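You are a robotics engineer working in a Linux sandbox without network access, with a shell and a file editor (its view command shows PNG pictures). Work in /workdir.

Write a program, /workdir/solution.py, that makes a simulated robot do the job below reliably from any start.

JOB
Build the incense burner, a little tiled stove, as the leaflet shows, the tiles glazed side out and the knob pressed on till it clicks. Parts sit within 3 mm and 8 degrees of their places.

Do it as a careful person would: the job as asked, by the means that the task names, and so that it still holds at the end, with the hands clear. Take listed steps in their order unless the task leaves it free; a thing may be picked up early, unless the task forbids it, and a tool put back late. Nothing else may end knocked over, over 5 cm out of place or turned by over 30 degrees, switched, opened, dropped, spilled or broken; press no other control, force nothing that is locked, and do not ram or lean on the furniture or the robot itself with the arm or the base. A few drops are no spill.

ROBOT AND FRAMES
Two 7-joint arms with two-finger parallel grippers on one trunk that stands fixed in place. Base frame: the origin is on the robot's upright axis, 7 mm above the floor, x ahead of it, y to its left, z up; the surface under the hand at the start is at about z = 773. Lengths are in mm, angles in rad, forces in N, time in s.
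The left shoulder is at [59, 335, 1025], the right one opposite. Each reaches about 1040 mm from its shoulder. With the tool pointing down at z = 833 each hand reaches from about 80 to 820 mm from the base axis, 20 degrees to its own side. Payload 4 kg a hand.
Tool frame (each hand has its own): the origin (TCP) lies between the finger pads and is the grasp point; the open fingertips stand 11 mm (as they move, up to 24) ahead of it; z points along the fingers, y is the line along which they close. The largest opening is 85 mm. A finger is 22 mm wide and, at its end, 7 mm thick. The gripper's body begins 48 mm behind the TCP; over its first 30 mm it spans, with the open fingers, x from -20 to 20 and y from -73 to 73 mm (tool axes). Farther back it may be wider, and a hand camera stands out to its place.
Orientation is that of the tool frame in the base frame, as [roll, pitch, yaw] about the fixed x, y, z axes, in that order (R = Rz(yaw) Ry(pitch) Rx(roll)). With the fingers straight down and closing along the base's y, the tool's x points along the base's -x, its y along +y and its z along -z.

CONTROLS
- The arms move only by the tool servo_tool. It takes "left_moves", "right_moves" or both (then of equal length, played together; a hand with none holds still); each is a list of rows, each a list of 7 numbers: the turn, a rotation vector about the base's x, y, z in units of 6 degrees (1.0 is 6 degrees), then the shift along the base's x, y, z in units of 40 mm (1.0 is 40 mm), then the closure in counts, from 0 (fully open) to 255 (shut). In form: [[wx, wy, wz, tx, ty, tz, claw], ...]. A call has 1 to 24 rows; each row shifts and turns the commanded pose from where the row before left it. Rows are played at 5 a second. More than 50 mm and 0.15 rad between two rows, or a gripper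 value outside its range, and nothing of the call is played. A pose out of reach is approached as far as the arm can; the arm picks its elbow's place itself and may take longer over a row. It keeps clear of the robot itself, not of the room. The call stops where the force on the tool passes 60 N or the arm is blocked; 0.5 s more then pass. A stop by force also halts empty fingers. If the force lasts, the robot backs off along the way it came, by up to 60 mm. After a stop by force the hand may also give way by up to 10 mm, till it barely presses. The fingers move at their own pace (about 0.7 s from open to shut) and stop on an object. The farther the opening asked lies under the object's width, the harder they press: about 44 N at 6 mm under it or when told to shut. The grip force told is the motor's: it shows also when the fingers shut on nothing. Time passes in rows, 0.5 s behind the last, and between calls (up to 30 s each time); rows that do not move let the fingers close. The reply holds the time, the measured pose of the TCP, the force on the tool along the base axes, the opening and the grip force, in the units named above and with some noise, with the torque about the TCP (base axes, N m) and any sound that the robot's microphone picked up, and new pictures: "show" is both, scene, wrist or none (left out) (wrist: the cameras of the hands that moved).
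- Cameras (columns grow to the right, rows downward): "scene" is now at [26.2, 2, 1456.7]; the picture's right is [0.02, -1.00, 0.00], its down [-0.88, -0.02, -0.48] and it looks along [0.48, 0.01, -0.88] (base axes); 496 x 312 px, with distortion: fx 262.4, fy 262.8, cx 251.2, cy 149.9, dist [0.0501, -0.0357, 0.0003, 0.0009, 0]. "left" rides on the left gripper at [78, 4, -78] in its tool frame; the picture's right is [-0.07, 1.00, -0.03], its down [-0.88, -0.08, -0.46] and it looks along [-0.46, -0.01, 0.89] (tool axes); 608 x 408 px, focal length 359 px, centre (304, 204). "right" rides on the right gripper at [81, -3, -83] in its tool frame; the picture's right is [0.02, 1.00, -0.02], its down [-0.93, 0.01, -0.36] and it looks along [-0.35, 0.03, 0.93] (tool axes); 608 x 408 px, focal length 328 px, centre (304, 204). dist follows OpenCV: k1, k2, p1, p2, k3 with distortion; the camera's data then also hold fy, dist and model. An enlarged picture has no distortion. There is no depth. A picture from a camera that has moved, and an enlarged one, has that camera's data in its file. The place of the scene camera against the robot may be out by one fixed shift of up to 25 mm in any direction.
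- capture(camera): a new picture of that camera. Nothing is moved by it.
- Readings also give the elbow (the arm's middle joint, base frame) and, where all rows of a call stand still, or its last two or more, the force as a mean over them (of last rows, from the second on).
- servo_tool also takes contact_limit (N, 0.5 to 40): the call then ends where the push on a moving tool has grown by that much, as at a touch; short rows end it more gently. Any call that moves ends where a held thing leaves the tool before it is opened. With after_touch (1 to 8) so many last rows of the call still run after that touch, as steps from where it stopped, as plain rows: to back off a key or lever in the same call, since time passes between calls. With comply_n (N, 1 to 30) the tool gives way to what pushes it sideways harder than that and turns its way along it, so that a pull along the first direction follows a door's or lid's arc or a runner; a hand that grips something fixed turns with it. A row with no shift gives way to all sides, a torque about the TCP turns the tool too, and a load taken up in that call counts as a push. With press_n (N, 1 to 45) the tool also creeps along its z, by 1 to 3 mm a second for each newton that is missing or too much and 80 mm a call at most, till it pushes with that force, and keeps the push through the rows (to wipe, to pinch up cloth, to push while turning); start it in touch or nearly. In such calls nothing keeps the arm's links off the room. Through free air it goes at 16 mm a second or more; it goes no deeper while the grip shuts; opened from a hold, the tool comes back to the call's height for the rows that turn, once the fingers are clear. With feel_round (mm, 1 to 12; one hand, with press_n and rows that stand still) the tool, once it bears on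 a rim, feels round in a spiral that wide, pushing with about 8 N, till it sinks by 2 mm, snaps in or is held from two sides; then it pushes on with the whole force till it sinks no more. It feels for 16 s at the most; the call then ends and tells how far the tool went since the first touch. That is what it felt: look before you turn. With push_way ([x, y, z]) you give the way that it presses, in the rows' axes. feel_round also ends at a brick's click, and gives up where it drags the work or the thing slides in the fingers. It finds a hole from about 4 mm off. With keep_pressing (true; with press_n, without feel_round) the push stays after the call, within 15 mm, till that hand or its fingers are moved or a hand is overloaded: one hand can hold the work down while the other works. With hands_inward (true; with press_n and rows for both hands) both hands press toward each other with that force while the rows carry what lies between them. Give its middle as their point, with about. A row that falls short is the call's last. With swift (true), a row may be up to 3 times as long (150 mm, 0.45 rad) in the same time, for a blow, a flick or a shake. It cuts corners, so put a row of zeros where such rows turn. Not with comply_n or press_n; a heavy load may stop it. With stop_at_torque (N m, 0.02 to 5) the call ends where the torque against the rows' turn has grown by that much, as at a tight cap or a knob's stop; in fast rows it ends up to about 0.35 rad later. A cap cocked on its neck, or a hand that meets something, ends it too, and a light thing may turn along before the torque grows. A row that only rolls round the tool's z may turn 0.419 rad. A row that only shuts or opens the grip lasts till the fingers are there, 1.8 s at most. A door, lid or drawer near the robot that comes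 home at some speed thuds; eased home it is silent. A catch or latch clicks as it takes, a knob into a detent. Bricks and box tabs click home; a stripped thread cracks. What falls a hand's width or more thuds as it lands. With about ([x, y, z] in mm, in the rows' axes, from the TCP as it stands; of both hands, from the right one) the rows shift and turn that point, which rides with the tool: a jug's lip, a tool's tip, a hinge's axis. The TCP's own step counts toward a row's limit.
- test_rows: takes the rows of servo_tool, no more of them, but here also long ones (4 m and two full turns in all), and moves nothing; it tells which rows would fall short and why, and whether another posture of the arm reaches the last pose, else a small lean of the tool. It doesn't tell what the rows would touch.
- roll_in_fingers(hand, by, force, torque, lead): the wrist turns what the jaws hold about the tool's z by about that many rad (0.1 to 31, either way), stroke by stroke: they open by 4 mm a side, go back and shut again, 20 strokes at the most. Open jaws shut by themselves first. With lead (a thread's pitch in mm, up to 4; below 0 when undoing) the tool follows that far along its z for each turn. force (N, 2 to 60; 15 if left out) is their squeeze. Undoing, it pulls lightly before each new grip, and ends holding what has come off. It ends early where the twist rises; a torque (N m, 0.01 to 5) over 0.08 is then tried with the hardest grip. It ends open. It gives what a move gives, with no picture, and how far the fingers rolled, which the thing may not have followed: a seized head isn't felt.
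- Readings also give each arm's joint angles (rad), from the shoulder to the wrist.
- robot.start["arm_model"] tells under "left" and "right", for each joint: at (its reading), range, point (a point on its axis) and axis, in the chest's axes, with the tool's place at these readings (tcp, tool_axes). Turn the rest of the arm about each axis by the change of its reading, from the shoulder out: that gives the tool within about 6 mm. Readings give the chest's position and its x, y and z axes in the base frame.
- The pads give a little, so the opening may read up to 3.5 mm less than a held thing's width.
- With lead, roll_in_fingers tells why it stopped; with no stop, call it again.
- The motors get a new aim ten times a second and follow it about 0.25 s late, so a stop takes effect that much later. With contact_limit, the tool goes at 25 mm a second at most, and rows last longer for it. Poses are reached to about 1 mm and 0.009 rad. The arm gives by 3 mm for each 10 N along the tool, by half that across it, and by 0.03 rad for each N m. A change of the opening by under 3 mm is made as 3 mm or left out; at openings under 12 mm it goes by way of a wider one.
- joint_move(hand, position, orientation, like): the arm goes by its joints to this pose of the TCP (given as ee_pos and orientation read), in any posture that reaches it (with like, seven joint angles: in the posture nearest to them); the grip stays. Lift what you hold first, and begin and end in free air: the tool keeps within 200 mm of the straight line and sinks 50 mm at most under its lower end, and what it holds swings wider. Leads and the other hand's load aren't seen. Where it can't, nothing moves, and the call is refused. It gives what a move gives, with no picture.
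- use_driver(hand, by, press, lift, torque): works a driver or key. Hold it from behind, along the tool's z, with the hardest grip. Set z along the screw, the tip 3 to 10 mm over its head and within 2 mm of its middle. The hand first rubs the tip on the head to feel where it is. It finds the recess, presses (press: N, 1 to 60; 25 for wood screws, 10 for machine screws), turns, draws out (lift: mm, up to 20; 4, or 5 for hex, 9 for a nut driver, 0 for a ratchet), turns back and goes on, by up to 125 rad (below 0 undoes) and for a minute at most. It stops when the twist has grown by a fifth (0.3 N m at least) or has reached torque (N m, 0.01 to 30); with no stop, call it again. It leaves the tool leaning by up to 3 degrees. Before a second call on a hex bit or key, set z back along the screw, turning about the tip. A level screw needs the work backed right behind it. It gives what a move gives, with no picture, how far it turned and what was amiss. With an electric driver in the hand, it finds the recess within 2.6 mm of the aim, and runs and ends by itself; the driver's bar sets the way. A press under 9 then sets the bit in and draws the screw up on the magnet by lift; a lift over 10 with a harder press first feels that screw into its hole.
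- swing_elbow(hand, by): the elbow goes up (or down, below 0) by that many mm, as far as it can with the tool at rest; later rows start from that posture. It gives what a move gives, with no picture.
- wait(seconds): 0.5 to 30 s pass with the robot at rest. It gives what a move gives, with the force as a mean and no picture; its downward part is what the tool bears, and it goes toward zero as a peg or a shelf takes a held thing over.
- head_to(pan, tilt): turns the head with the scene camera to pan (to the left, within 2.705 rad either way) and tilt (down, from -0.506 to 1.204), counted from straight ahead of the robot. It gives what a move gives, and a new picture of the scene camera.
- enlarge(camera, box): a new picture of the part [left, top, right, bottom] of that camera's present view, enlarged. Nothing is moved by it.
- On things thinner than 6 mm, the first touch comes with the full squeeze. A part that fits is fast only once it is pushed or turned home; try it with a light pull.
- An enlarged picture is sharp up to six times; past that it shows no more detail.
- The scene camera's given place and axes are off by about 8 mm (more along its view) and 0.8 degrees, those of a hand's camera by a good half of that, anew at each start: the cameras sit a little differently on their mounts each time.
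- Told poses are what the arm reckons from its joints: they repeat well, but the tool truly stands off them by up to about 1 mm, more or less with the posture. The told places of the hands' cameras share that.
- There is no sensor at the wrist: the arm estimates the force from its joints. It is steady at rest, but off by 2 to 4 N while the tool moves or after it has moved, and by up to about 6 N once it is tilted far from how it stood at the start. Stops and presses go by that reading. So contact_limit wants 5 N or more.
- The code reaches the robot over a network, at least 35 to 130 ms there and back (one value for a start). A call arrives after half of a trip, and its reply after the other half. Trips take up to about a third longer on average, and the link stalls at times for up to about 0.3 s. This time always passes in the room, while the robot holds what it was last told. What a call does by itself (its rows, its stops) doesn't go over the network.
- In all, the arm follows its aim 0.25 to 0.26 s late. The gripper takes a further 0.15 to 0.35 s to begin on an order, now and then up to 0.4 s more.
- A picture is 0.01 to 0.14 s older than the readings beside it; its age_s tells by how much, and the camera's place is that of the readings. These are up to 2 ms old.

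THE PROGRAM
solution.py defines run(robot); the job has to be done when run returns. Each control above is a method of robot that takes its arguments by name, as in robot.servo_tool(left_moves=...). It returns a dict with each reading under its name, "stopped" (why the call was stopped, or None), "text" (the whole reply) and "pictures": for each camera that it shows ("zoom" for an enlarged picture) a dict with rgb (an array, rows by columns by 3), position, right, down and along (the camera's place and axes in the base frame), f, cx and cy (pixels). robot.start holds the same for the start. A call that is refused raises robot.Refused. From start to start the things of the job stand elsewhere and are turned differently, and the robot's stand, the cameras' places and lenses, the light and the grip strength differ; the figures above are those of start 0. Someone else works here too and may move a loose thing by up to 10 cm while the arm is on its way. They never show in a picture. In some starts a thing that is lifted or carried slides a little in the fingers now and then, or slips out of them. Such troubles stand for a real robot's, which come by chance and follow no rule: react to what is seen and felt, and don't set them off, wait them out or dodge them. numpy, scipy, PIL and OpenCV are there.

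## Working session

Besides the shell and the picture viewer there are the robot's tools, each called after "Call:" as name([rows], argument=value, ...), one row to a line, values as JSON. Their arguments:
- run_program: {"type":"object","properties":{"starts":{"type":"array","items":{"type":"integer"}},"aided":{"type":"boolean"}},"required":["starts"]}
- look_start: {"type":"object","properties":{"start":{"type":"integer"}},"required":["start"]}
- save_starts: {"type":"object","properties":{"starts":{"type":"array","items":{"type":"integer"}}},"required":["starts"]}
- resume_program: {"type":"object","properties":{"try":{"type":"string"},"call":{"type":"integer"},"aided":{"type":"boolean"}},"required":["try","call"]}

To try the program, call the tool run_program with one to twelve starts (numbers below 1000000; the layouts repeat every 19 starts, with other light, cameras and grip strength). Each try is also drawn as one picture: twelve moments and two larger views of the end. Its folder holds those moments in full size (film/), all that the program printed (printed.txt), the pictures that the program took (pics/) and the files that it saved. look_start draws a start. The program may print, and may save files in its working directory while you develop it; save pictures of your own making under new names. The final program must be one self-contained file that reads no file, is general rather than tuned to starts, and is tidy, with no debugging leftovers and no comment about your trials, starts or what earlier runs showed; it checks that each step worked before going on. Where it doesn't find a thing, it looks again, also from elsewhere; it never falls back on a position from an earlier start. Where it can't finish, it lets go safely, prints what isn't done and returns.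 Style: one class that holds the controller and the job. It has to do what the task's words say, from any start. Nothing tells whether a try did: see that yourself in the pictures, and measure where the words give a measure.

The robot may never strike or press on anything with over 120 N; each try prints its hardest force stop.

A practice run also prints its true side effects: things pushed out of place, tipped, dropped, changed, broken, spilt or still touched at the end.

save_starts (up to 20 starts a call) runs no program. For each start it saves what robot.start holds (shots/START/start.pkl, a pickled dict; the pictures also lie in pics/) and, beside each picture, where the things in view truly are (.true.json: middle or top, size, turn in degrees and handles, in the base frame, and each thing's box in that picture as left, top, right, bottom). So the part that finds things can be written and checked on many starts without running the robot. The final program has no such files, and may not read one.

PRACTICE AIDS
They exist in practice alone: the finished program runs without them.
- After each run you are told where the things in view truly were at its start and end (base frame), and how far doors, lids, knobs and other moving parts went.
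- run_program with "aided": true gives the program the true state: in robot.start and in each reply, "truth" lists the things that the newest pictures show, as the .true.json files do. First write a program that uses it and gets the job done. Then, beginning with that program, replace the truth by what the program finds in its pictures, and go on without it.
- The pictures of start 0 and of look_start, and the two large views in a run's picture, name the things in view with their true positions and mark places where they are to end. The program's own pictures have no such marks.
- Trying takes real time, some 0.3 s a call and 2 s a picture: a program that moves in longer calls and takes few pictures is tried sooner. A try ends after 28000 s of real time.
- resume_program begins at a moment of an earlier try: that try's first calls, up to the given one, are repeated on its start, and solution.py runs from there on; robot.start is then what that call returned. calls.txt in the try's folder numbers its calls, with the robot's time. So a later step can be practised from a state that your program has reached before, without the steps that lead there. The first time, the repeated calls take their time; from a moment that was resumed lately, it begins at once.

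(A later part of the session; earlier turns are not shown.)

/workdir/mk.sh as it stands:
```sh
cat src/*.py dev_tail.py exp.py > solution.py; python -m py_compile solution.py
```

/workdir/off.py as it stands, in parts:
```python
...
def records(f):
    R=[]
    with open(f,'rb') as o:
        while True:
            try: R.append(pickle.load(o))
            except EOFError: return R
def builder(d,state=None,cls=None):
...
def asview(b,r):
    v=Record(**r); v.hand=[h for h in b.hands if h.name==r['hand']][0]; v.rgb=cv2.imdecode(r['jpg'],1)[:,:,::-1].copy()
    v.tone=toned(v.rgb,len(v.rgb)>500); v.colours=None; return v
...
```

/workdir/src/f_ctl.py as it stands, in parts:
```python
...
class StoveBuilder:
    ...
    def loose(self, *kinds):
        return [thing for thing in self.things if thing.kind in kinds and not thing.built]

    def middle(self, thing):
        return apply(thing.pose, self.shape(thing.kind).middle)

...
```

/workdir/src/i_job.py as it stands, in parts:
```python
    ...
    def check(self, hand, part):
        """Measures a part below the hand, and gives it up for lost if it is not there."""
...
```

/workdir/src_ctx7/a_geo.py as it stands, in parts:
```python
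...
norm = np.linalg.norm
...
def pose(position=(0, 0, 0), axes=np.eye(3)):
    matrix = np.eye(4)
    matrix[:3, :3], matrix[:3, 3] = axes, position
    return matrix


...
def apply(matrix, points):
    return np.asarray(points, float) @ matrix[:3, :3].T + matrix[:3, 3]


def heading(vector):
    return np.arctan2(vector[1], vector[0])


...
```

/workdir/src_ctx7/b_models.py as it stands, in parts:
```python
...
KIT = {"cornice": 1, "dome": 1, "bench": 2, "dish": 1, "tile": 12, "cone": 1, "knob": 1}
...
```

```bash
cd /workdir && cat src/i_job.py
```

```text
    # ------------------------------------------------------------ taking a part and putting it down

    def corners(self, kind, place):
        return apply(place, self.shape(kind).corners)

    def best_shift(self, part, place, view, way, least, most):
        """How far a part has to be shifted this way to suit the view best; small shifts are preferred."""
        shape, camera, shifts = self.shape(part.kind), camera_from_base(view), np.arange(least, most, 0.4)
        self.read_colours(view)
        screens = self.screens(view, apply(place, shape.middle), shape.radius + most, [part])
        scores = slide_scores(view, shape, camera @ place, screens, camera[:3, :3] @ way, shifts)
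        return shifts[np.argmax(scores * np.where(abs(shifts) < 1.9, 1.3, 1))]

    def check(self, hand, part):
        """Measures a part below the hand, and gives it up for lost if it is not there."""
        self.rest()
        view = self.close_view(hand, self.corners(part.kind, part.pose), 15)
        across = unit(view.tool[:3, 1] * (1, 1, 0))
        along = np.cross(across, Z)
        place, yaws = part.pose, (0, -0.06, 0.06) if part.kind in PERIODS else (0,)
        for step in (2, 1):
            starts = [nudged(place, np.r_[k * across, yaw * Z]) for k in (0, -step, step) for yaw in yaws]
            place = best_fit(self.measure(part.kind, start, [view], [part], RESTING) for start in starts).pose
        place = pose(along * self.best_shift(part, place, view, along, -4.8, 5)) @ place
        fit = self.measure(part.kind, place, [view], [part], RESTING, (1, 0.7, 0.7, 0.5))
        if max(fit.quality, fit.share - 0.35) < 0.42 or norm((fit.pose - part.pose)[:3, 3]) > 6:
            self.lose(part, self.middle(part))
            raise RuntimeError(f"the {part.kind} is not where it should be")
        part.pose = fit.pose

    def pick(self, plan):
        """Looks at the part from close by, takes it and lifts it."""
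        hand, part, grasp, start = plan.hand, plan.part, plan.grasp, plan.start
        part.pose = start.place
        try:
            self.travel(hand, start.tool @ pose(-LIFT * Z), start.gap)
        except RuntimeError:
            self.failed_grasps.append(start.tool)
            raise
        self.check(hand, part)
        goal, unladen = part.pose @ grasp.local @ pose(-hand.pads), self.burden(hand)

        def give_up(reason):
            self.failed_grasps.append(goal)
            self.let_go(hand, start.gap, LIFT)
            self.lose(part, self.middle(part))
            raise RuntimeError(reason)

        if self.settle(hand, goal, 1.0):
            self.set_gap(hand, grasp.width - 4 if part.kind == "cone" else 0)
        if not self.holds(hand, grasp.width - 4.5, grasp.width + 3):
            give_up(f"the fingers did not get the {part.kind}")
        grip = inverse(self.tool(hand)) @ part.pose
        grip[1, 3] = inverse(grasp.local)[1, 3] + hand.pads[1]
        hand.load, hand.grip, hand.width, self.brush = part, grip, grasp.width, 0.0
        for rise in (10, LIFT - 10):
            self.shift(hand, rise * Z, 15)
            if self.burden(hand) - unladen > 8:
                self.glide(hand, goal, 5)
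                give_up(f"the {part.kind} is stuck")
        if part.kind == "dome":
            hand.grip = grip @ turn(Z * self.vent_angle(hand))

    def vent_angle(self, hand):
        """How far the held dome is spun from the way the leaflet shows it, with one of its vents at the front."""
        self.rest()
        place = self.tool(hand) @ hand.grip
        view = self.close_view(hand, self.corners("dome", place))
        self.read_colours(view)
        angles = heading(inverse(camera_from_base(view) @ place)[:3, 3]) + np.linspace(-np.pi, np.pi, 61) / VENT_COUNT
        arc = VENT_RADIUS * (np.outer(np.cos(angles), X) + np.outer(np.sin(angles), Y))
        band = self.scale * np.array([arc + (VENT_HEIGHT + up) * Z for up in (-3, 0, 3)])
        green = look_up(view, locate(view, apply(place, band)), GREEN).sum(0)
        return np.angle(green @ np.exp(1j * VENT_COUNT * (angles - heading(-Y)))) / VENT_COUNT

    def ease_off(self, hand):
        """Takes off any upward or downward push."""
        self.play(hand, [pose(Z * (self.tool(hand) - hand.aim)[2, 3]) @ hand.aim])

    def let_go(self, hand, gap, rise):
        """Takes off any push, opens the fingers and rises."""
        hand.load, hand.wary = None, False
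        self.ease_off(hand)
        self.set_gap(hand, gap)
        self.shift(hand, rise * Z, 15)

    def correct_height(self, hand, by):
        """Takes the load to hang this much higher, on the same line of sight from the camera."""
        sight = apply(hand.grip, self.shape(hand.load.kind).middle) - hand.mount[:3, 3]
        hand.grip = pose(sight * by / min(self.tool(hand)[2, :3] @ sight, -norm(sight) / 2)) @ hand.grip

    def sight_load(self, hand, view):
        """Measures how the load sits in the fingers, where it may have slid or swung. Returns by how much it has."""
        part, before = hand.load, view.tool @ hand.grip
        slide = self.best_shift(part, before, view, -Z, -8, 16)
        pivot = view.tool @ pose((fingertip(hand.width) - 5) * Z)
        hanging = inverse(pivot) @ pose(-Z * slide * (abs(slide) > 1.3)) @ before
        fits = [self.measure(part.kind, pivot @ turn(swing) @ hanging, [view], [part], HELD, (1.5, 1, 0.7, 0.5),
                             view.tool[:3, :3]) for swing in (0 * Z, *SWINGS.get(part.kind, ()))]
        fit = max(fits, key=lambda fit: fit.share + 0.12 * (fit is fits[0]))
        if fit.quality < 0.35:
            fit = self.improve(fit, [view], [part], 0.55)
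        if fit.quality >= 0.35:
            hand.grip, sunk = inverse(view.tool) @ fit.pose, (before - fit.pose)[2, 3]
            if abs(sunk) < 2.7:
                self.correct_height(hand, sunk)
        return norm((view.tool @ hand.grip - before)[:3, 3])

    def sight_base(self, base, view):
        """Measures the thing that takes the load. Returns by how much its place changed."""
        before = self.levelled(base.kind, base.pose)
        fit = self.measure_level(base, before, [view])
        if fit.share < 0.5:
            self.stove_in_doubt = True
            raise RuntimeError(f"the {base.kind} is not where it was")
        if base is self.frame:
            self.move_stove(fit.pose)
        base.pose = fit.pose
        return norm((fit.pose - before)[:3, 3])

    def aim_load(self, hand, seat, budget=np.inf):
        """The best stance that brings the load to its seat as it is held, or None."""
        spin_step = 2 * np.pi / VENT_COUNT if seat.name == "dome" else SPIN_STEP
        grasp = Record(local=inverse(hand.grip), width=hand.width, spin_step=spin_step)
        return self.stance(hand, hand.load, self.seat_pose(seat), grasp, seat.depth + 20, seat.lean + 0.1, budget,
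                           slack=1.5)

    def put(self, hand, seat):
        """Lines the load up with a seat by sight, lowers it in by touch and lets go."""
        part, base, end = hand.load, self.base_of(seat), self.aim_load(hand, seat)
        if not end:
            raise RuntimeError(f"the {part.kind} cannot reach its place as it is held")
        local, on_board = inverse(base.pose) @ end.place, base is self.board

        def above(height, aside=(0, 0)):
            tool = base.pose @ local @ inverse(hand.grip)
            return pose(rot(Z * heading(tool[:3, 0])) @ np.r_[aside, height]) @ tool

        def height():
            return (self.tool(hand) - above(0))[2, 3]

        def sight():
            self.rest()
            tools = self.tool(hand), above(seat.depth - 5)
            view = self.close_view(hand, np.vstack([self.corners(part.kind, tool @ hand.grip) for tool in tools]), 25)
            return (0 if on_board else self.sight_base(base, view)) + self.sight_load(hand, view)

        # The cornice would hide the frame, so it is held aside for the look.
        lookout = next(((x, 0) for x in (-60, -40, -20) if seat.name == "cornice"
                        and self.reachable(hand, above(seat.depth + 22, (x, 0)))), (0, 0))
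        self.travel(hand, above(seat.depth + 22, lookout))
        self.clicked = False
        for aside in FEELING:
            if sight() > 2.5:
                self.settle(hand, above(seat.depth + 12, lookout), 2)
                sight()
            bite = fingertip(hand.width) - self.corners(part.kind, hand.grip)[:, 2].min()
            if part.kind in ("tile", "door") and bite < 5 and not on_board:
                raise RuntimeError(f"the {part.kind} has slid too far in the fingers")
            if self.settle(hand, above(seat.depth + 4, aside), 2 if on_board else 0.5):
                self.shift(hand, -(height() + 10) * Z, 2, contact_limit=13 if seat.name == "knob" else 7)
            if height() < seat.enough:
                break
            touched_at = np.clip(height(), seat.depth - 1.6, seat.depth)
            if abs(touched_at - height()) < 12:
                self.correct_height(hand, touched_at - height())
            self.shift(hand, (seat.depth + 12 - height()) * Z, 10)
            self.glide(hand, above(seat.depth + 12, lookout), 15)
        else:
            raise RuntimeError(f"the {part.kind} does not go into its place")
        if seat.name == "knob":
            self.press_home(hand)
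            self.centre(hand, base)
        part.pose = base.pose @ local
        if seat.name in LOOSE_FITTING and abs(height()) < 1.4:
            self.centre(hand, part)
        self.let_go(hand, end.gap, max(LIFT, seat.depth))
        self.check(hand, part)
        if seat.name in LOOSE_FITTING:
            self.measure_top(hand, part)
            seat.slack += 0.5
        if seat.name == "knob" and self.clicked:
            base.pose = part.pose @ inverse(local)

    def press_home(self, hand):
        """Presses down, harder and harder, until the knob clicks."""
        for force in (14, 24, 34, 44):
            if not self.clicked:
                self.play(hand, [hand.aim] * 10, press_n=force, push_way=[0, 0, -1])
                self.shift(hand, 8 * Z, 2, contact_limit=5)  # the stop takes the push off again

    def off_centre(self, part):
        """How far a top part is off the stove's axis, or, if it is on the cornice, off halfway to that one's middle."""
        cornice = next(seat.part for seat in self.seats if seat.kind == "cornice")
        return self.off_axis(part) - (self.off_axis(cornice) / 2 if cornice else 0)

    def centre(self, hand, part):
        """Slides a part that has play in its seat to the middle, but no farther than that play."""
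        self.ease_off(hand)
        start = self.tool(hand)
        for _ in range(3):
            if not self.measure_top(hand, part) or norm(self.off_centre(part)) < 0.8:
                break
            before = self.tool(hand)
            slide = (before - start)[:3, 3] * (1, 1, 0) - self.off_centre(part)
            self.settle(hand, pose(unit(slide) * min(norm(slide), 2.5) + 0.3 * Z) @ start, 0.6)
            part.pose = pose((self.tool(hand) - before)[:3, 3] * (1, 1, 0)) @ part.pose

    def set_down(self, hand):
        """Puts the load on a free spot, upright if the hand can turn it so, or else back where it was."""
        part, tool = hand.load, self.tool(hand)
        for up in Z, max(SIDES, key=lambda side: side @ (tool @ hand.grip)[2, :3]):
            for spot in islice(self.spots(part, tool[:3, 3], up), 60):
                if self.aim_load(hand, spot, 14):
                    return self.put(hand, spot)
        return self.put(hand, self.spot_at(inverse(self.board.pose) @ part.pose))

    # ------------------------------------------------------------ the job

    def note_seated(self, seat):
        """The part that has been seen to sit in this seat, if any; it then counts as built in."""
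        for part in self.loose(seat.kind):
            error = inverse(self.seat_pose(seat)) @ part.pose
            yaw = wrap(heading(error[:3, 0]), PERIODS[part.kind]) if part.kind in PERIODS else 0
            centred = part.kind not in LOOSE_FITTING or norm(self.off_centre(part)) < seat.slack
            if centred and norm(error[:3, 3]) < 2.8 and np.hypot(norm(error[:2, 2]), yaw) < 0.13:
                part.built, seat.part = True, part
        return seat.part

    def on_stove(self, part):
        return (abs(apply(inverse(self.frame.pose), self.middle(part))) < self.shape("frame").high)[:2].all()

    def fill(self, seat):
        """Moves a part to this seat, by way of free spots where it needs a new grasp."""
        for entry in self.missing:
            if entry.near is not None or not self.loose(seat.kind):
                self.find_again(entry, self.seat_pose(seat))
        if seat.kind == "door":
            self.seek_door()
        for _ in range(5):
            if self.note_seated(seat):
                break
            if not (parts := self.loose(seat.kind)):
                raise RuntimeError(f"no {seat.kind} is in sight")
            parts = [part for part in parts if self.on_stove(part)] or parts
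            plan = self.plan(parts, self.endings(parts[0], [seat]), budget=25) or self.detour(parts, seat)
            self.pick(plan)
            self.put(plan.hand, plan.seat)

    def press_knob(self):
        """Presses the knob home with the fingertips, if it has not clicked while it was held."""
        if not self.clicked:
            top = apply(self.seat_pose(self.seats[-1]), self.shape("knob").high * Z)
            hand = self.nearer_hand(top)
            self.travel(hand, pose(top + (fingertip(0) + 25) * Z, tool_axes(1.3 * hand.side)), 0)
            self.shift(hand, -30 * Z, 2, contact_limit=7)
            self.press_home(hand)
            self.let_go(hand, 0, LIFT)

    def recover(self):
        """After a setback: lifts the hands clear, inspects the stove if need be, and puts down any load."""
        self.rest()
        for hand in self.hands:
            for _ in range(5):
                if self.clearance(apply(self.tool(hand), self.outline(hand)), [hand.load]) < 15:
                    self.shift(hand, 30 * Z, 15)
        if self.stove_in_doubt:
            self.inspect()
        for hand in self.hands:
            if hand.load:
                self.set_down(hand)

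    def prepare(self):
        """Gets to know the scene, and lists the seats at the kit's size.

        A part is in once it touches down less than enough above its seat; lean is how far the tool may lean there.
        A part with play is set anew while it is more than the slack off centre; the slack grows with each go.
        """
        if not self.board:
            self.calibrate()
        self.survey()
        self.seats = [Record(name=name, kind=kind, base=base, local=pose(self.scale * np.array(place), rot(Z * yaw)),
                             enough={"tile": 7, "door": 7, "bench": 2.4, "cone": 4, "knob": 6.5}.get(kind, 5),
                             depth=self.scale * depth, lean=0.45, slack=1.2, cost=0.0, part=None)
                      for name, kind, base, place, yaw, depth in seat_list()]

    def withdraw(self, hand):
        """Takes a hand out of the way; anything that it still holds is first lowered onto what lies beneath."""
        if hand.load:
            self.shift(hand, (self.board.pose - hand.aim)[2, 3] * Z, 5, contact_limit=7)
            hand.load.pose = self.tool(hand) @ hand.grip
            self.let_go(hand, hand.width + 10, LIFT)
        self.park(hand)

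    def attempt(self, step):
        """Runs a step, and tells why if it does not work."""
        try:
            step()
        except (RuntimeError, ValueError, cv2.error, self.robot.Refused) as setback:
            print(setback)

    def persist(self, step, done, tries):
        """Has goes at a step until it is done."""
        for _ in range(tries):
            if not any(hand.load for hand in self.hands):
                self.attempt(step)
            if done():
                return True
            self.attempt(self.recover)
        return False

    def fill_seats(self):
        """Follows the leaflet, step by step, as far as that works."""
        def next_step():
            self.fill(next(seat for seat in self.seats if not seat.part))

        return all(seat.part or self.persist(next_step, lambda: seat.part, 9) for seat in self.seats)

    def build(self):
        """The whole job."""
        pressed = False
        if self.persist(self.prepare, lambda: self.seats, 3) and self.fill_seats():
            pressed = self.persist(self.press_knob, lambda: self.clicked, 2)
            self.attempt(self.inspect)
            self.fill_seats()
        for hand, _ in product(self.hands, range(3)):
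            if not hand.parked or hand.load:
                self.attempt(partial(self.withdraw, hand))
        undone = [seat.name for seat in self.seats if not seat.part] if self.seats else ["all parts"]
        undone += [] if pressed else ["pressing the knob home"]
        print("Not done: " + ", ".join(undone) if undone else "The incense burner is built.")


def run(robot):
    StoveBuilder(robot).build()
```

```bash
cd /workdir && cat src/g_see.py
```

```text
    # ------------------------------------------------------------ measuring things

    def read_colours(self, view):
        """Sorts a view's pixels by colour, with the board as the grey card."""
        if view.colours is None:
            where = locate(view, apply(self.board.pose, lattice(np.arange(-115, 116, 5), np.arange(-425, 426, 5))))
            tones = sample(view.tone, where[in_picture(view, where)])
            if view.hand.grey is not None:
                change = 2 * np.log(tones / view.hand.grey)
                tones = tones[(np.ptp(change, axis=1) < 0.12) & (abs(change[:, 1]) < 0.4)]
            if len(tones) > 250:
                view.hand.grey = np.median(tones, axis=0)
            height = (view.tool @ view.hand.mount)[2, 3] - self.board.pose[2, 3]
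            view.colours = np.dstack([colour_maps(view, view.hand.grey), edge_maps(view, round(view.focal / height))])

    def screens(self, view, middle, radius, apart_from=()):
        """The fingers, and the things that may hide some of this ball from the camera."""
        camera = camera_from_base(view)
        way = unit(apply(camera, middle))
        screens = [finger_screen(view)]
        for thing in self.others(*apart_from):
            shape = self.shape(thing.kind)
            place = inverse(view.hand.mount) @ view.hand.grip if thing is view.hand.load else camera @ thing.pose
            if norm(np.cross(way, apply(place, shape.middle))) < shape.radius + radius:
                screens.append((shape, place, -0.3))
        return screens

    def measure(self, kind, place, views, apart_from=(), spread=LOOSE, reaches=(2.5, 2, 1.5, 1, 1, 0.7),
                axes=np.eye(3)):
        """Fits a part to the views, from a pose near its own. The quality tells how well it fits (up to 1)."""
        shape = self.shape(kind)
        centred = place @ pose(shape.middle)

        def moved(change):
            return nudged(centred, np.r_[axes @ change[:3], axes @ change[3:]]) @ pose(-shape.middle)

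        sights = [(view, shape, lambda change, camera=camera_from_base(view): camera @ moved(change),
                   self.screens(view, centred[:3, 3], shape.radius, apart_from))
                  for view in views if in_picture(view, locate(view, apply(place, shape.edge[::20]))).any()]
        fit = fit_edges(sights, spread, reaches)
        matches = [[0.0] * 4]
        for view, _, to_camera, screens in sights:
            self.read_colours(view)
            matches.append(colour_matches(view, shape, to_camera(fit.values), screens))
        fit.kind, fit.pose, fit.colour = kind, moved(fit.values), np.concatenate(matches).mean()
        fit.quality = fit.share * fit.count / (fit.count + 15) * fit.colour ** 0.4
        return fit

    def measure_level(self, thing, place, views, step=2.0):
        """Fits a thing that stands level, from this pose and from one step to each side of it."""
        fits = (self.measure(thing.kind, pose(step * side) @ place, views, [thing], LEVEL)
                for side in (0 * Z, *SIDES[:4]))
        return max(fits, key=lambda fit: fit.share)

    def improve(self, fit, views, apart_from, enough):
        """Fits again from shifted and turned poses for as long as that helps."""
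        shape = self.shape(fit.kind)
        angle = min(0.4, 8 / shape.radius)
        turns = [(shape.middle, angle * side) for side in SIDES] + [(shape.high * Z, 0.4 * side) for side in SIDES[:4]]
        if fit.kind == "tile" and abs(fit.pose[2, 2]) < 0.9:
            turns.append((shape.middle, Y * np.pi / 2))
        changes = [pose(pivot, rot(by)) @ pose(-pivot) for pivot, by in turns]
        changes += [pose(3.5 * side) for side in (0 * Z, *SIDES)]
        for _ in range(4):
            if fit.quality > enough:
                break
            best = best_fit(self.measure(fit.kind, fit.pose @ change, views, apart_from) for change in changes)
            gain, fit = best.quality - fit.quality, best
            if gain < 0.03:
                break
        return fit

    def overlaps(self, kind, place, other, margin=-1.5):
        """Whether a good share of a part's surface lies inside another thing, grown by the margin."""
        shape, other_shape = self.shape(kind), self.shape(other.kind)
        if norm(apply(place, shape.middle) - self.middle(other)) > shape.radius + other_shape.radius:
            return False
        points = (shape.skin + margin * shape.normal)[::len(shape.skin) // 100 + 1]
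        return (depths(other_shape, apply(inverse(other.pose) @ place, points)).min(1) < 0).mean() > 0.1

    def search(self, kind, views, count, middle, half, fallen=False):
        """The best fits of a kind of part, within half (along the board's x and y) of the middle, on that level."""
        shape, cell = self.shape(kind), 2.0 if self.shape(kind).radius < 40 else 3.5
        levels = (-9, -4.5, 0, 5, 10.5, 16) if fallen else (-9, -4.5, 0)
        centre = apply(inverse(self.board.pose), middle)
        xs, ys = (np.arange(centre[k] - half[k], centre[k] + half[k], cell) for k in (0, 1))
        points = apply(self.board.pose, [lattice(xs, ys, centre[2] + level) for level in levels])
        field = Record(points=points, cell=cell, remoteness=self.beyond(points, 8))
        for view in views:
            self.read_colours(view)
        known = [(apply(thing.pose, solid), own) for thing in self.others(self.board)
                 for solid, own in zip(self.shape(thing.kind).solids, self.shape(thing.kind).colours)]
        guesses = []
        for up, colour in RESTS[kind] + FALLS[kind] * fallen:
            masks = [solid for solid, own in known if solid[:, 2].max() > middle[2] + (2 if own == colour else 20)]
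            sights = [open_sight(view, masks) for view in views]
            period = PERIODS.get(kind) if abs(up[2]) == 1 else 2 * np.pi
            guesses += sightings(views, sights, shape, (up, colour), period, field)
        fits = []
        for _, place in sorted(guesses, key=lambda guess: -guess[0]):
            near = [fit for fit in fits if self.overlaps(kind, place, fit)]
            alike = [fit for fit in near if fit.pose[2, :3] @ place[2, :3] > 0.7]
            if len(alike) < 3 and all(fit.quality < 0.6 for fit in near) and len(fits) < 5 * count + 20:
                place = self.measure(kind, place, views, spread=LEVEL, reaches=(2, 2, 1.5, 1)).pose
                fits.append(self.measure(kind, place, views, reaches=(1.2, 1, 0.7, 0.7)))
        chosen = []
        for fit in sorted(fits, key=lambda fit: -fit.quality):
            taken = any(self.overlaps(kind, fit.pose, other, margin) for other in chosen for margin in (-1.5, 2.5))
            taken |= any(self.overlaps(kind, fit.pose, other, -3) for other in self.others(self.board))
            if not taken and len(chosen) < count + 2:
                fit = self.improve(fit, views, (), 0.85 if fallen else 0.6)
                flat = self.measure(kind, self.levelled(kind, fit.pose, 10), views, spread=LEVEL)
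                chosen.append(flat if flat.quality > max(fit.quality - 0.08, 0.5) else fit)
        for fit in chosen:  # off the board lie other things, and these are most easily taken for small parts
            fit.quality -= self.beyond(self.middle(fit)) / (80 * shape.radius if fallen else 1000)
        return [fit for fit in sorted(chosen, key=lambda fit: -fit.quality) if fit.quality > 0.44][:count]

    # ------------------------------------------------------------ getting to know the scene

    def spot_frame(self, hand, near):
        """Finds the frame roughly from high above, looking from other sides if need be."""
        for dx, dy, spin in ((0, 0, 0.7), (-60, 60, 1.6), (60, -60, 1.2), (-40, -150, 0.7), (0, 180, 1.2)):
            self.face(hand, near + (dx, dy, 0), 430, hand.side * spin, 0.2)
            view = self.wide_view(hand)
            place, likeness = match_frame(view, near + (dx, dy, 0), 180, np.radians(np.arange(0, 360, 5)))
            if likeness > 0.65:
                return place, view
        raise RuntimeError("the frame is not in sight")

    def calibrate(self):
        """Measures the frame, the kit's size and where the cameras truly sit, from views all round the frame."""
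        self.things, self.board, self.scale, self.shapes = [], None, 1.0, {}
        rough, view = self.spot_frame(self.hands[1], AHEAD)
        self.frame = self.add_thing("frame", rough)
        self.add_thing("leaflet", pose(rough[:3, 3] - 60 * X))
        views = [view]
        for hand in self.hands[::-1]:
            for distance, spin, pitch, roll in ((260, 0.3, -0.25, 0), (230, 0.8, 0.45, 0), (330, 1.57, -0.2, 0.4),
                                                (350, 1.7, 0.35, -0.2), (210, 2.9, 0.15, 0)):
                self.face(hand, self.middle(self.frame), distance, hand.side * spin, pitch, hand.side * roll)
                views.append(self.wide_view(hand))
        self.fit_cameras(views, rough)
        self.board = self.add_thing("board", pose(self.frame.pose[:3, 3] - 20 * X))
        beside = self.scale * lattice(np.arange(-150, 151, 6), np.arange(-105, 106, 6), 1).reshape(-1, 3)
        beside = apply(self.frame.pose, beside[depths(self.shape("frame"), beside).min(1) > 15])
        beside = beside[abs(beside[:, 0] - self.board.pose[0, 3]) < 70]
        for hand in self.hands:
            tones = [sample(view.tone, locate(view, beside)) for view in views if view.hand is hand]
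            hand.grey = np.median(np.vstack(tones), axis=0)

    def fit_cameras(self, views, rough):
        """Fits the frame's pose and size, and each hand's camera mount and the offset of its pads, to the views.

        In the end each view may also shift a little, as the tool stands slightly off its readings.
        """
        spread = np.array([20, 20, 20, 1e-4, 1e-4, 0.1, 0.03] + [5, 5, 5, 0.01, 0.01, 0.01, 0.7, 0.7, 0.05] * 2
                          + [1e-3] * 3 * len(views))

        def own(hand, values):
            return values[7:16] if hand.side > 0 else values[16:25]

        def to_camera(k, values):
            hand, shift = views[k].hand, values[25:].reshape(-1, 3)[k]
            camera = pose(shift) @ views[k].tool @ nudged(hand.told_mount, own(hand, values))
            return inverse(camera) @ nudged(rough, values) @ np.diag([1 + values[6]] * 3 + [1])

        def pads_to_camera(hand, values):
            return inverse(nudged(hand.told_mount, own(hand, values))) @ pose(own(hand, values)[6:])

        def misfit(shares):
            seen = [pixels(view, apply(to_camera(k, shares * spread), marks)) for k, view in enumerate(views)]
            return np.r_[shares, np.subtract(seen, matched).ravel() / 4]

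        marks, yaws = [(-40, 0, BASE_TOP), (40, 0, BASE_TOP)], heading(rough[:3, 0]) + np.radians([-4, -2, 0, 2, 4])
        matched = [locate(view, apply(match_frame(view, rough[:3, 3], 35, yaws)[0], marks)) for view in views]
        values = least_squares(misfit, np.zeros(len(spread)), loss="soft_l1").x * spread
        sights = [(view, self.shape("frame"), partial(to_camera, k), [finger_screen(view, 8)])
                  for k, view in enumerate(views)]
        values = fit_edges(sights, spread, (6, 5, 4, 4, 3, 3), values).values
        spread[25:] = 0.4
        fit = fit_edges(sights, spread, (4, 4, 3, 3, 2, 2, 1.5, 1, 0.7, 0.7), values)
        if np.sort(fit.shares)[1] < 0.45 or abs(fit.values[6]) > 0.12:
            raise RuntimeError("the views of the frame do not agree")
        pads = make_shape(PAD_FACES, spacing=0.7)
        sights += [(view, pads, partial(pads_to_camera, view.hand), []) for view in views]
        values = fit_edges(sights, spread, (2.5, 2, 1.5, 1, 1, 0.7, 0.5), fit.values).values
        for hand in self.hands:
            hand.mount, hand.pads = nudged(hand.told_mount, own(hand, values)), own(hand, values)[6:]
        self.frame.pose, self.scale, self.shapes = nudged(rough, values), 1 + values[6], {}

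    def sweep(self):
        """Fine views of the whole board and the table around it."""
        views = []
        for hand in self.hands:
            for across, roll in ((130, -0.3), (90, 0.3), (290, 0.3), (290, -0.3), (430, 0)):
                target = apply(self.board.pose, (-15, hand.side * across, 0))
                self.face(hand, target, 350, hand.side * 1.57, 0.3, hand.side * roll)
                views.append(self.wide_view(hand, fine=True))
                self.read_colours(views[-1])
        return views

    def survey(self):
        """Finds the board and the loose parts."""
        self.things, self.missing = [thing for thing in self.things if thing.kind not in KIT], []
        views = self.sweep()
        place, likeness = match_board(views, self.scale, self.frame.pose[:3, 3])
        if likeness < 0.4:
            raise RuntimeError("the board is not in sight")
        place = self.measure_level(self.board, place, views, 3).pose
        for thing in self.loose("board", "leaflet"):
            thing.pose = place
        for kind, count in KIT.items():
            half = 200, 480 if kind == "tile" else 570
            fits = self.search(kind, views, count, apply(self.board.pose, 30 * X), half)
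            for fit in fits:
                self.add_thing(kind, fit.pose)
            self.missing += [Record(kind=kind, near=None, farther=0) for _ in range(count - len(fits))]
        self.tell_door(views)

    def tell_door(self, views):
        """Marks the tile whose glazed face shows a dark plate in these views as the fire door."""
        plate = self.scale * lattice(np.arange(-12, 13, 2), np.arange(22, 31, 2), -4.3).reshape(-1, 3)[:, (0, 2, 1)]
        for tile in self.loose("tile"):
            for view in views:
                to_camera = camera_from_base(view) @ tile.pose
                if unit(inverse(to_camera)[:3, 3])[1] < -0.2:
                    screens = self.screens(view, self.middle(tile), 30, [tile])
                    points = apply(tile.pose, plate[unobstructed(view, self.shape("tile"), to_camera, plate, screens)])
                    tile.plate += look_up(view, locate(view, points), DARK).sum(), len(points)
        door = max(self.loose("tile"), key=lambda tile: tile.plate[0] / (tile.plate[1] + 10), default=None)
        if door and door.plate[0] > 0.5 * (door.plate[1] + 20):
            door.kind = "door"

    def seek_door(self):
        """Looks at the glazed faces, those seen least first, until the fire door shows."""
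        for tile in sorted(self.loose("tile"), key=lambda tile: tile.plate[1]):
            if self.loose("door"):
                break
            hand = self.nearer_hand(self.middle(tile))
            self.face(hand, self.middle(tile), 200, heading(tile.pose[:3, 1]), -0.15)
            view = self.wide_view(hand, fine=True)
            self.read_colours(view)
            self.tell_door([view])

    def nearer_hand(self, point):
        """The nearer hand, or the free one."""
        return min(self.hands, key=lambda hand: norm(point - hand.shoulder) + 1000 * bool(hand.load))

    def look_around(self, hand, point, distance):
        """Views of a place from three sides."""
        views = []
        for spin, pitch, roll in ((1.57, 0.05, 0), (1.3, 0.5, 0.3), (1.8, 0.5, -0.3)):
            self.face(hand, point, distance, hand.side * spin, pitch, hand.side * roll)
            views.append(self.wide_view(hand, fine=True))
        return views

    def lose(self, thing, near):
        """Forgets where a thing is, and notes near which point to look for it."""
        self.things = self.others(thing)
        self.missing.append(Record(kind=thing.kind, near=np.r_[near[:2], self.board.pose[2, 3]], farther=0))

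    def review(self, near, views):
        """Measures the parts around a place anew, as a falling one may have hit them."""
        for part in self.loose("door", *KIT):
            if norm(self.middle(part) - near) < 130:
                fit = self.improve(self.measure(part.kind, part.pose, views, [part]), views, [part], 0.55)
                if fit.quality > 0.5:
                    part.pose = fit.pose
                elif fit.count > 80:
                    self.lose(part, self.middle(part))

    def find_again(self, entry, seat_place):
        """Looks for a missing part where it was last seen, and then everywhere, farther out each time."""
        stove_top = apply(self.frame.pose, self.scale * np.array([0, STOVE_Y, POST_TOP - CORNICE_PLUG + CORNICE_TOP]))
        for near in [None] if entry.near is None else [entry.near, None]:
            if near is None:
                views, near, half = self.sweep(), apply(self.board.pose, 50 * X), np.add((230, 590), entry.farther)
            else:
                views, half = self.look_around(self.nearer_hand(near), near, 300), (190, 190)
                self.review(near, views)
            fits = [fit for fit in [self.measure(entry.kind, seat_place, views)] if fit.quality > 0.5]
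            fits += self.search(entry.kind, views, 1, near, half)
            for region in (near, half), (stove_top, (90, 90)):
                if all(fit.quality < 0.6 for fit in fits):
                    fits += self.search(entry.kind, views, 1, *region, fallen=True)
            if fits:
                self.add_thing(entry.kind, best_fit(fits).pose)
                self.missing = [other for other in self.missing if other is not entry]
                return
        entry.near, entry.farther = None, min(entry.farther + 80, 160)

    def move_stove(self, place, apart_from=()):
        """Takes the frame, with all that is built into it, to stand at this place."""
        change = place @ inverse(self.frame.pose)
        for thing in self.others(*apart_from):
            if thing.built:
                thing.pose = change @ thing.pose

    def off_axis(self, thing):
        """How far a thing stands off the stove's upright axis."""
        return (thing.pose[:3, 3] - apply(self.frame.pose, self.scale * STOVE_Y * Y)) * (1, 1, 0)

    def measure_top(self, hand, part):
        """Measures the parts on top of the stove, this one last, and the plinth. Returns whether this one was seen."""
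        self.rest()
        views = [self.wide_view(hand, fine=True)]
        top = [seat.part for seat in self.seats if seat.part and seat.kind in LOOSE_FITTING] + [part]
        for thing in top:
            fit = self.measure_level(thing, thing.pose, views)
            if seen := fit.share > 0.5 and fit.count > 20:
                thing.pose = fit.pose
        self.move_stove(pose(self.off_axis(top[0])) @ self.frame.pose, top)
        plinth = self.measure("plinth", self.frame.pose, views, spread=BENEATH)
        if plinth.share > 0.65:
            self.move_stove(plinth.pose, top)
        return seen

    def find_stove(self, views):
        """Measures anew where the stove stands."""
        before = self.frame.pose
        yaws = heading(before[:3, 0]) + np.radians(np.arange(-75, 76, 3))
        best = self.measure_level(self.frame, before, views)
        for view in views:
            if best.share < 0.6:
                start, _ = match_frame(view, before[:3, 3], 130, yaws)
                self.move_stove(start)
                fit = self.measure("frame", start, views, [self.frame], LEVEL, (6, 5, 4, 3, 2, 2, 1, 1))
                best = max(best, fit, key=lambda fit: fit.share)
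        self.move_stove(best.pose if best.share > 0.4 else before)
        if best.share <= 0.4:
            raise RuntimeError("the stove is not in sight")

    def inspect(self):
        """Looks the stove over; a bench or a loose top part that has left its seat is missing again."""
        views = self.look_around(min(self.hands, key=lambda hand: hand.parked), self.middle(self.frame), 370)
        self.find_stove(views)
        filled = [seat for seat in self.seats if seat.part]
        for seat in filled:
            if seat.kind == "bench" or seat is filled[-1] and seat.kind in LOOSE_FITTING:
                fit = self.measure_level(seat.part, seat.part.pose, views)
                if fit.quality < 0.3 and fit.count > 80:
                    self.lose(seat.part, self.middle(seat.part))
                    seat.part = None
        self.stove_in_doubt = False
```

```bash
cd /workdir && sh mk.sh && cat off.py && cat dev_tail.py && cat offs.sh && cat lg.sh
```

```text
from devlib import *
import time,sys
exec(''.join(open(f).read() for f in sorted(glob.glob('/workdir/src/*.py'))))
Setback=RuntimeError
KIND={'model bench':'bench','stove tile':'tile','fire door tile':'tile','stove cornice':'cornice','incense dish':'dish','incense cone':'cone','stove dome':'dome','dome knob':'knob'}
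def setup(s,tags=['survey']):
    c=pickle.load(open('tmp/cal.pkl','rb'))[s]; d=f'runs/009_start{s}'
    b=StoveBuilder(Record(start=pickle.load(open(d+'/start.pkl','rb'))))
    for h in b.hands: h.mount=c[h.name]
    V,_=loadviews(d,tags,{h.name:h for h in b.hands}); b.scale=c['scale']
    b.frame=b.add_thing('frame',c['F']); b.board=b.add_thing('board',c['B2']); b.add_thing('leaflet',c['B2'])
    return b,V
def show(b,kind,P,V,n=2,size=200,apart=()):
    sh=b.shape(kind); m=apply(P,sh.middle); R=[]
    for v in V:
        sc=b.screens(v,m,sh.radius,apart); k=len(visible_edges(v,sh,camera_from_base(v)@P,sc))
        if k>5: R.append((k,v,sc))
    R.sort(key=lambda r:-r[0])
    return [draw(v,[(sh,camera_from_base(v)@P,sc)],2,crop=size) for k,v,sc in R[:n]]
def records(f):
    R=[]
    with open(f,'rb') as o:
        while True:
            try: R.append(pickle.load(o))
            except EOFError: return R
def builder(d,state=None,cls=None):
    b=(cls or StoveBuilder)(Record(start=pickle.load(open(d+'/start.pkl','rb'))))
    vars(b).update(pickle.loads(state or records(d+'/states.pkl')[-1][1]))
    for h in b.hands:
        if not hasattr(h,'pads'): h.pads=np.zeros(3)
        h.wary=False
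    for s in b.seats:
        if not hasattr(s,'part'): s.part=None
    return b
def asview(b,r):
    v=Record(**r); v.hand=[h for h in b.hands if h.name==r['hand']][0]; v.rgb=cv2.imdecode(r['jpg'],1)[:,:,::-1].copy()
    v.tone=toned(v.rgb,len(v.rgb)>500); v.colours=None; return v
def at_view(d,n):
    r=[r for r in records(d+'/views.pkl') if r['n']==n][0]; b=builder(d,r['state']); return b,asview(b,r)

import pickle,time,traceback,copy
Setback=RuntimeError
LOG=open('log.txt','w')
def say(*a): print(*a,file=LOG,flush=True)
np.set_printoptions(precision=2,suppress=True,linewidth=220)
class Counting:
    def __init__(s,r): s.r=r; s.n=0; s.start=r.start; s.Refused=r.Refused
    def __getattr__(s,k):
        f=getattr(s.r,k)
        def g(**a):
            s.n+=1
            return f(**a)
        return g
def brief(a):
    if isinstance(a,np.ndarray) and a.shape==(4,4): return f'{a[:3,3]} z{a[:3,2]} y{np.degrees(heading(a[:3,0])):.1f}'
    if isinstance(a,Record):
        d=vars(a)
        if 'grasp' in d: return f'<plan {a.hand.name} {brief(a.part)} to {a.seat.name} cost {a.cost:.1f} w{a.grasp.width:.1f} gap{a.start.gap} {brief(a.grasp.local)}>'
        if 'quality' in d: return f"<fit {a.kind} q{a.quality:.2f} s{a.share:.2f} c{a.colour:.2f} n{a.count:.0f} v{a.values} {brief(a.pose)}>"
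        return '<'+' '.join(str(d[k]) for k in ('name','kind') if k in d)+(' '+brief(d['pose']) if 'pose' in d else '')+'>'
    if isinstance(a,(list,tuple)): return '['+', '.join(brief(x) for x in a[:14])+']'
    if isinstance(a,float): return f'{a:.2f}'
    return str(a)[:200]
class Dev(StoveBuilder):
    tag=''; nv=0; depth=0
    def as_view(self,hand,picture,rgb):
        v=super().as_view(hand,picture,rgb)
        d={k:x for k,x in vars(v).items() if k not in('tone','hand','rgb')}
        d.update(jpg=cv2.imencode('.jpg',rgb[:,:,::-1],[cv2.IMWRITE_JPEG_QUALITY,97,cv2.IMWRITE_JPEG_SAMPLING_FACTOR,cv2.IMWRITE_JPEG_SAMPLING_FACTOR_444])[1],hand=hand.name,tag=self.tag,mount=hand.mount,state=self.state(),n=self.nv)
        with open('views.pkl','ab') as f: pickle.dump(d,f)
        say(' '*self.depth,'view',self.nv,self.tag); self.nv+=1
        return v
    def state(self):
        return pickle.dumps({k:({a:b for a,b in v.items() if a not in('pictures','truth')} if k=='readings' else v) for k,v in vars(self).items() if k not in('robot','shapes','depth','tag','nv')})
    def play(self,hand,path,gap=None,**o):
        try: r=super().play(hand,path,gap,**o)
        finally:
            T=self.tool(hand); s=self.readings; h=hand.name
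            extra={k:v for k,v in s.items() if not k.startswith(('left','right','chest','head')) and k not in('text','pictures','time_s','truth') and v is not None}
            say(' '*self.depth,'.',h[0],f'#{self.robot.n}',len(path),path[-1][:3,3],'err',(T-path[-1])[:3,3],'F',s[h+'_contact_force'],'gap',s[h+'_finger_gap'],s[h+'_grip_force'],'q',np.array(s[h+'_joint angles']).round(1),'t',s['time_s'],o or '',extra or '')
        return r
    def off_centre(self,part):
        r=super().off_centre(part)
        if norm(r)<20: say(' '*self.depth,'OFF',part.kind,r[:2],'axis',self.off_axis(part)[:2],self.tag)
        return r
def traced(name,quiet=False):
    f=getattr(StoveBuilder,name)
    def g(self,*a,**k):
        old=self.tag
        if name in('measure','improve') and old in('search','improve','measure_level') or name=='measure' and (old=='sight_load' and a[0] in SWINGS or len(a)==5 and a[4] is RESTING) or name=='correct_height' and old=='sight_load': return f(self,*a,**k)
        if name in SAVE:
            with open('states.pkl','ab') as o: pickle.dump((self.robot.n,self.state()),o)
        if not quiet and name!='measure_level': say(' '*self.depth+name,f'#{self.robot.n}',*[brief(x) for x in a])
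        self.depth+=1; self.tag=name; t=time.process_time()
        try: r=f(self,*a,**k)
        except Setback as e:
            say(' '*self.depth+'!!',name,e); raise
        finally: self.depth-=1; self.tag=old
        if r is not None: say(' '*self.depth+'=',name,brief(r),'%.1fs'%(time.process_time()-t))
        return r
    setattr(Dev,name,g)
SAVE=['fill']
for n in 'spot_frame calibrate survey seek_door find_again find_stove lose fill pick put recover detour sight_load correct_height set_down press_knob centre vent_angle inspect measure_level measure_top'.split():
    if hasattr(StoveBuilder,n): traced(n)
for n in 'search measure improve'.split():
    if hasattr(StoveBuilder,n): traced(n,True)
def run(robot):
    b=Dev(Counting(robot))
    pickle.dump({k:v for k,v in robot.start.items()},open('start.pkl','wb'))
    try:
        b.build()
        if all(s.part for s in b.seats):
            V=[]
            for h in b.hands: V+=b.look_around(h,b.middle(b.frame)+40*Z,330); b.park(h)
            F=StoveBuilder.measure(b,'frame',b.frame.pose,V,[b.frame]); b.move_stove(F.pose); o=''
            for t in b.things:
                if t.kind in('cornice','dome','knob','bench'):
                    f=StoveBuilder.measure(b,t.kind,t.pose,V,[t],(2,2,2,.01,.01,.05)); o+=f" {t.kind[:3]}{((inverse(F.pose)@f.pose)[:3,3]-b.scale*STOVE_Y*Y).round(1)}"
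            say('FINAL %.3f'%b.scale,o)
    except Exception: say(traceback.format_exc()); print('CRASH',traceback.format_exc()[-300:])
    with open('states.pkl','ab') as o: pickle.dump((b.robot.n,b.state()),o)
for d in "$@"; do echo == $d; grep "OFF.*fill\|FINAL" runs/$d/log.txt | sed -E 's/ +/ /g; s/axis.*\] //; s/OFF //; s/centre//; s/fill//' | tr -d '\n'; echo; done
# lg.sh run from to : compact log lines
sed -n "$2,$3p" runs/$1/log.txt | sed -E "s/ q \[[^]]*\]//; s/\[ +/[/g; s/([^ ]) +/\1 /g; s/\{'contact_limit': /L/; s/the commanded pose is now the measured one//; s/\{'stopped': '?(stopped)?//" | cut -c1-${4:-190}
```

```bash
cd /workdir && cat > t80.py <<'E'
from off import *
np.set_printoptions(precision=2,suppress=True,linewidth=200)
for d in sys.argv[1:]:
    d='runs/'+d
    for r in records(d+'/views.pkl'):
        if r['tag']!='pick': continue
        b=builder(d,r['state']); v=asview(b,r); h=v.hand
        b.rest=lambda *a:None; b.close_view=lambda *a,**k:v
        # the part nearest below the tool
        p=min(b.loose('door',*KIT),key=lambda t:norm(b.middle(t)-apply(v.tool,75*Z)))
        P=p.pose.copy(); t=time.process_time()
        try: b.check(h,p); ok='ok'
        except RuntimeError as e: ok='LOST'
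        print(d,r['n'],p.kind,ok,(p.pose-P)[:3,3],'yaw %.1f -> %.1f'%(np.degrees(heading(P[:3,0])),np.degrees(heading(p.pose[:3,0]))),'%.1fs'%(time.process_time()-t))
E
python t80.py 029_start134 029_start133 029_start121
```

```text
runs/029_start134 21 bench ok [-0.65  0.26 -0.08] yaw 97.1 -> 97.2 0.4s
runs/029_start134 25 bench ok [ 0.21  0.4  -0.  ] yaw 118.4 -> 118.6 0.4s
runs/029_start134 31 door ok [-2.17 -0.24  0.01] yaw -78.8 -> -87.0 0.4s
runs/029_start133 21 bench ok [-0.41 -0.35 -0.03] yaw -148.3 -> -148.2 0.4s
runs/029_start133 24 bench ok [ 0.04 -0.18 -0.03] yaw 176.6 -> 176.8 0.4s
runs/029_start133 28 door ok [ 0.48 -0.42  0.01] yaw 87.0 -> 87.9 0.4s
runs/029_start133 31 tile ok [-0.08 -0.62  0.01] yaw 78.5 -> 78.0 0.4s
runs/029_start133 35 tile ok [-0.4  -0.43  0.02] yaw 86.6 -> 87.0 0.4s
runs/029_start133 39 tile ok [ 0.15 -0.47  0.01] yaw 70.8 -> 71.4 0.4s
runs/029_start133 42 tile ok [-0.67 -0.17  0.01] yaw 86.8 -> 86.9 0.4s
runs/029_start133 45 tile ok [-0.13 -0.25  0.02] yaw 86.7 -> 86.3 0.4s
runs/029_start133 48 tile ok [-0.03 -0.31  0.02] yaw 87.1 -> 86.7 0.4s
runs/029_start133 51 tile ok [-0.09 -0.21  0.02] yaw 86.8 -> 86.6 0.4s
runs/029_start133 54 tile ok [-0.28  0.09  0.01] yaw 89.0 -> 88.2 0.4s
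runs/029_start133 57 tile ok [-0.15 -0.06  0.  ] yaw 83.0 -> 82.4 0.4s
runs/029_start133 60 tile ok [ 0.72  2.77 -0.01] yaw 86.4 -> 89.1 0.4s
runs/029_start133 63 tile ok [-0.46  0.54 -0.  ] yaw -20.2 -> -20.9 0.4s
runs/029_start133 67 tile ok [ 0.59 -0.05  0.01] yaw 86.3 -> 86.7 0.4s
runs/029_start133 70 cornice ok [-0.17 -0.11 -0.1 ] yaw 129.4 -> 129.6 0.5s
runs/029_start133 75 dish ok [-0.15  0.28  0.05] yaw 85.8 -> 86.0 0.4s
runs/029_start133 81 cone ok [-0.41 -0.26 -0.01] yaw 179.7 -> 179.8 0.4s
runs/029_start133 87 dome ok [-0.37 -0.6   0.13] yaw -87.7 -> -85.5 0.4s
runs/029_start133 93 knob ok [0.39 0.   0.01] yaw 86.9 -> 86.5 0.4s
runs/029_start133 96 knob ok [-0.76  1.53  0.05] yaw 101.8 -> 101.7 0.4s
runs/029_start121 21 bench ok [ 0.22  0.33 -0.03] yaw 119.3 -> 118.9 0.4s
runs/029_start121 24 bench ok [0.66 0.4  0.03] yaw -8.6 -> -8.3 0.4s
runs/029_start121 28 door ok [-0.23  0.39  0.02] yaw 91.8 -> 92.0 0.4s
runs/029_start121 32 tile ok [-0.34  0.54  0.02] yaw 102.0 -> 101.9 0.4s
runs/029_start121 35 tile ok [-0.2  -0.26  0.02] yaw 91.9 -> 91.9 0.4s
runs/029_start121 38 tile ok [-0.05  0.86  0.02] yaw 91.7 -> 91.0 0.4s
runs/029_start121 41 tile ok [-0.43  0.63 -0.01] yaw 94.2 -> 94.6 0.4s
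runs/029_start121 44 tile ok [-0.05  0.39  0.  ] yaw 91.6 -> 91.1 0.4s
runs/029_start121 47 tile ok [-0.18  0.48  0.02] yaw 101.9 -> 101.3 0.4s
runs/029_start121 50 tile ok [-0.01  0.59  0.02] yaw 79.2 -> 80.2 0.4s
runs/029_start121 53 tile ok [-0.36 -0.4   0.03] yaw 91.9 -> 92.1 0.4s
runs/029_start121 56 tile ok [-0.63  0.66  0.01] yaw 88.1 -> 88.4 0.4s
runs/029_start121 59 tile ok [-0.31  0.98  0.02] yaw 91.8 -> 91.3 0.4s
runs/029_start121 62 tile ok [-0.01  0.3   0.01] yaw -90.0 -> -90.6 0.4s
runs/029_start121 65 cornice ok [-0.59  0.13 -0.03] yaw 175.3 -> 175.3 0.5s
runs/029_start121 70 dish ok [0.09 0.97 0.02] yaw 102.2 -> 102.2 0.3s
runs/029_start121 74 cone ok [ 0.87  0.69 -0.  ] yaw 0.5 -> 0.8 0.3s
runs/029_start121 80 dome ok [-0.64 -0.01  0.12] yaw 161.4 -> 159.9 0.4s
runs/029_start121 87 knob ok [0.16 1.56 0.1 ] yaw 23.0 -> -60.9 0.4s
runs/029_start121 90 knob ok [-0.34  0.06  0.04] yaw -177.9 -> -177.6 0.4s
```

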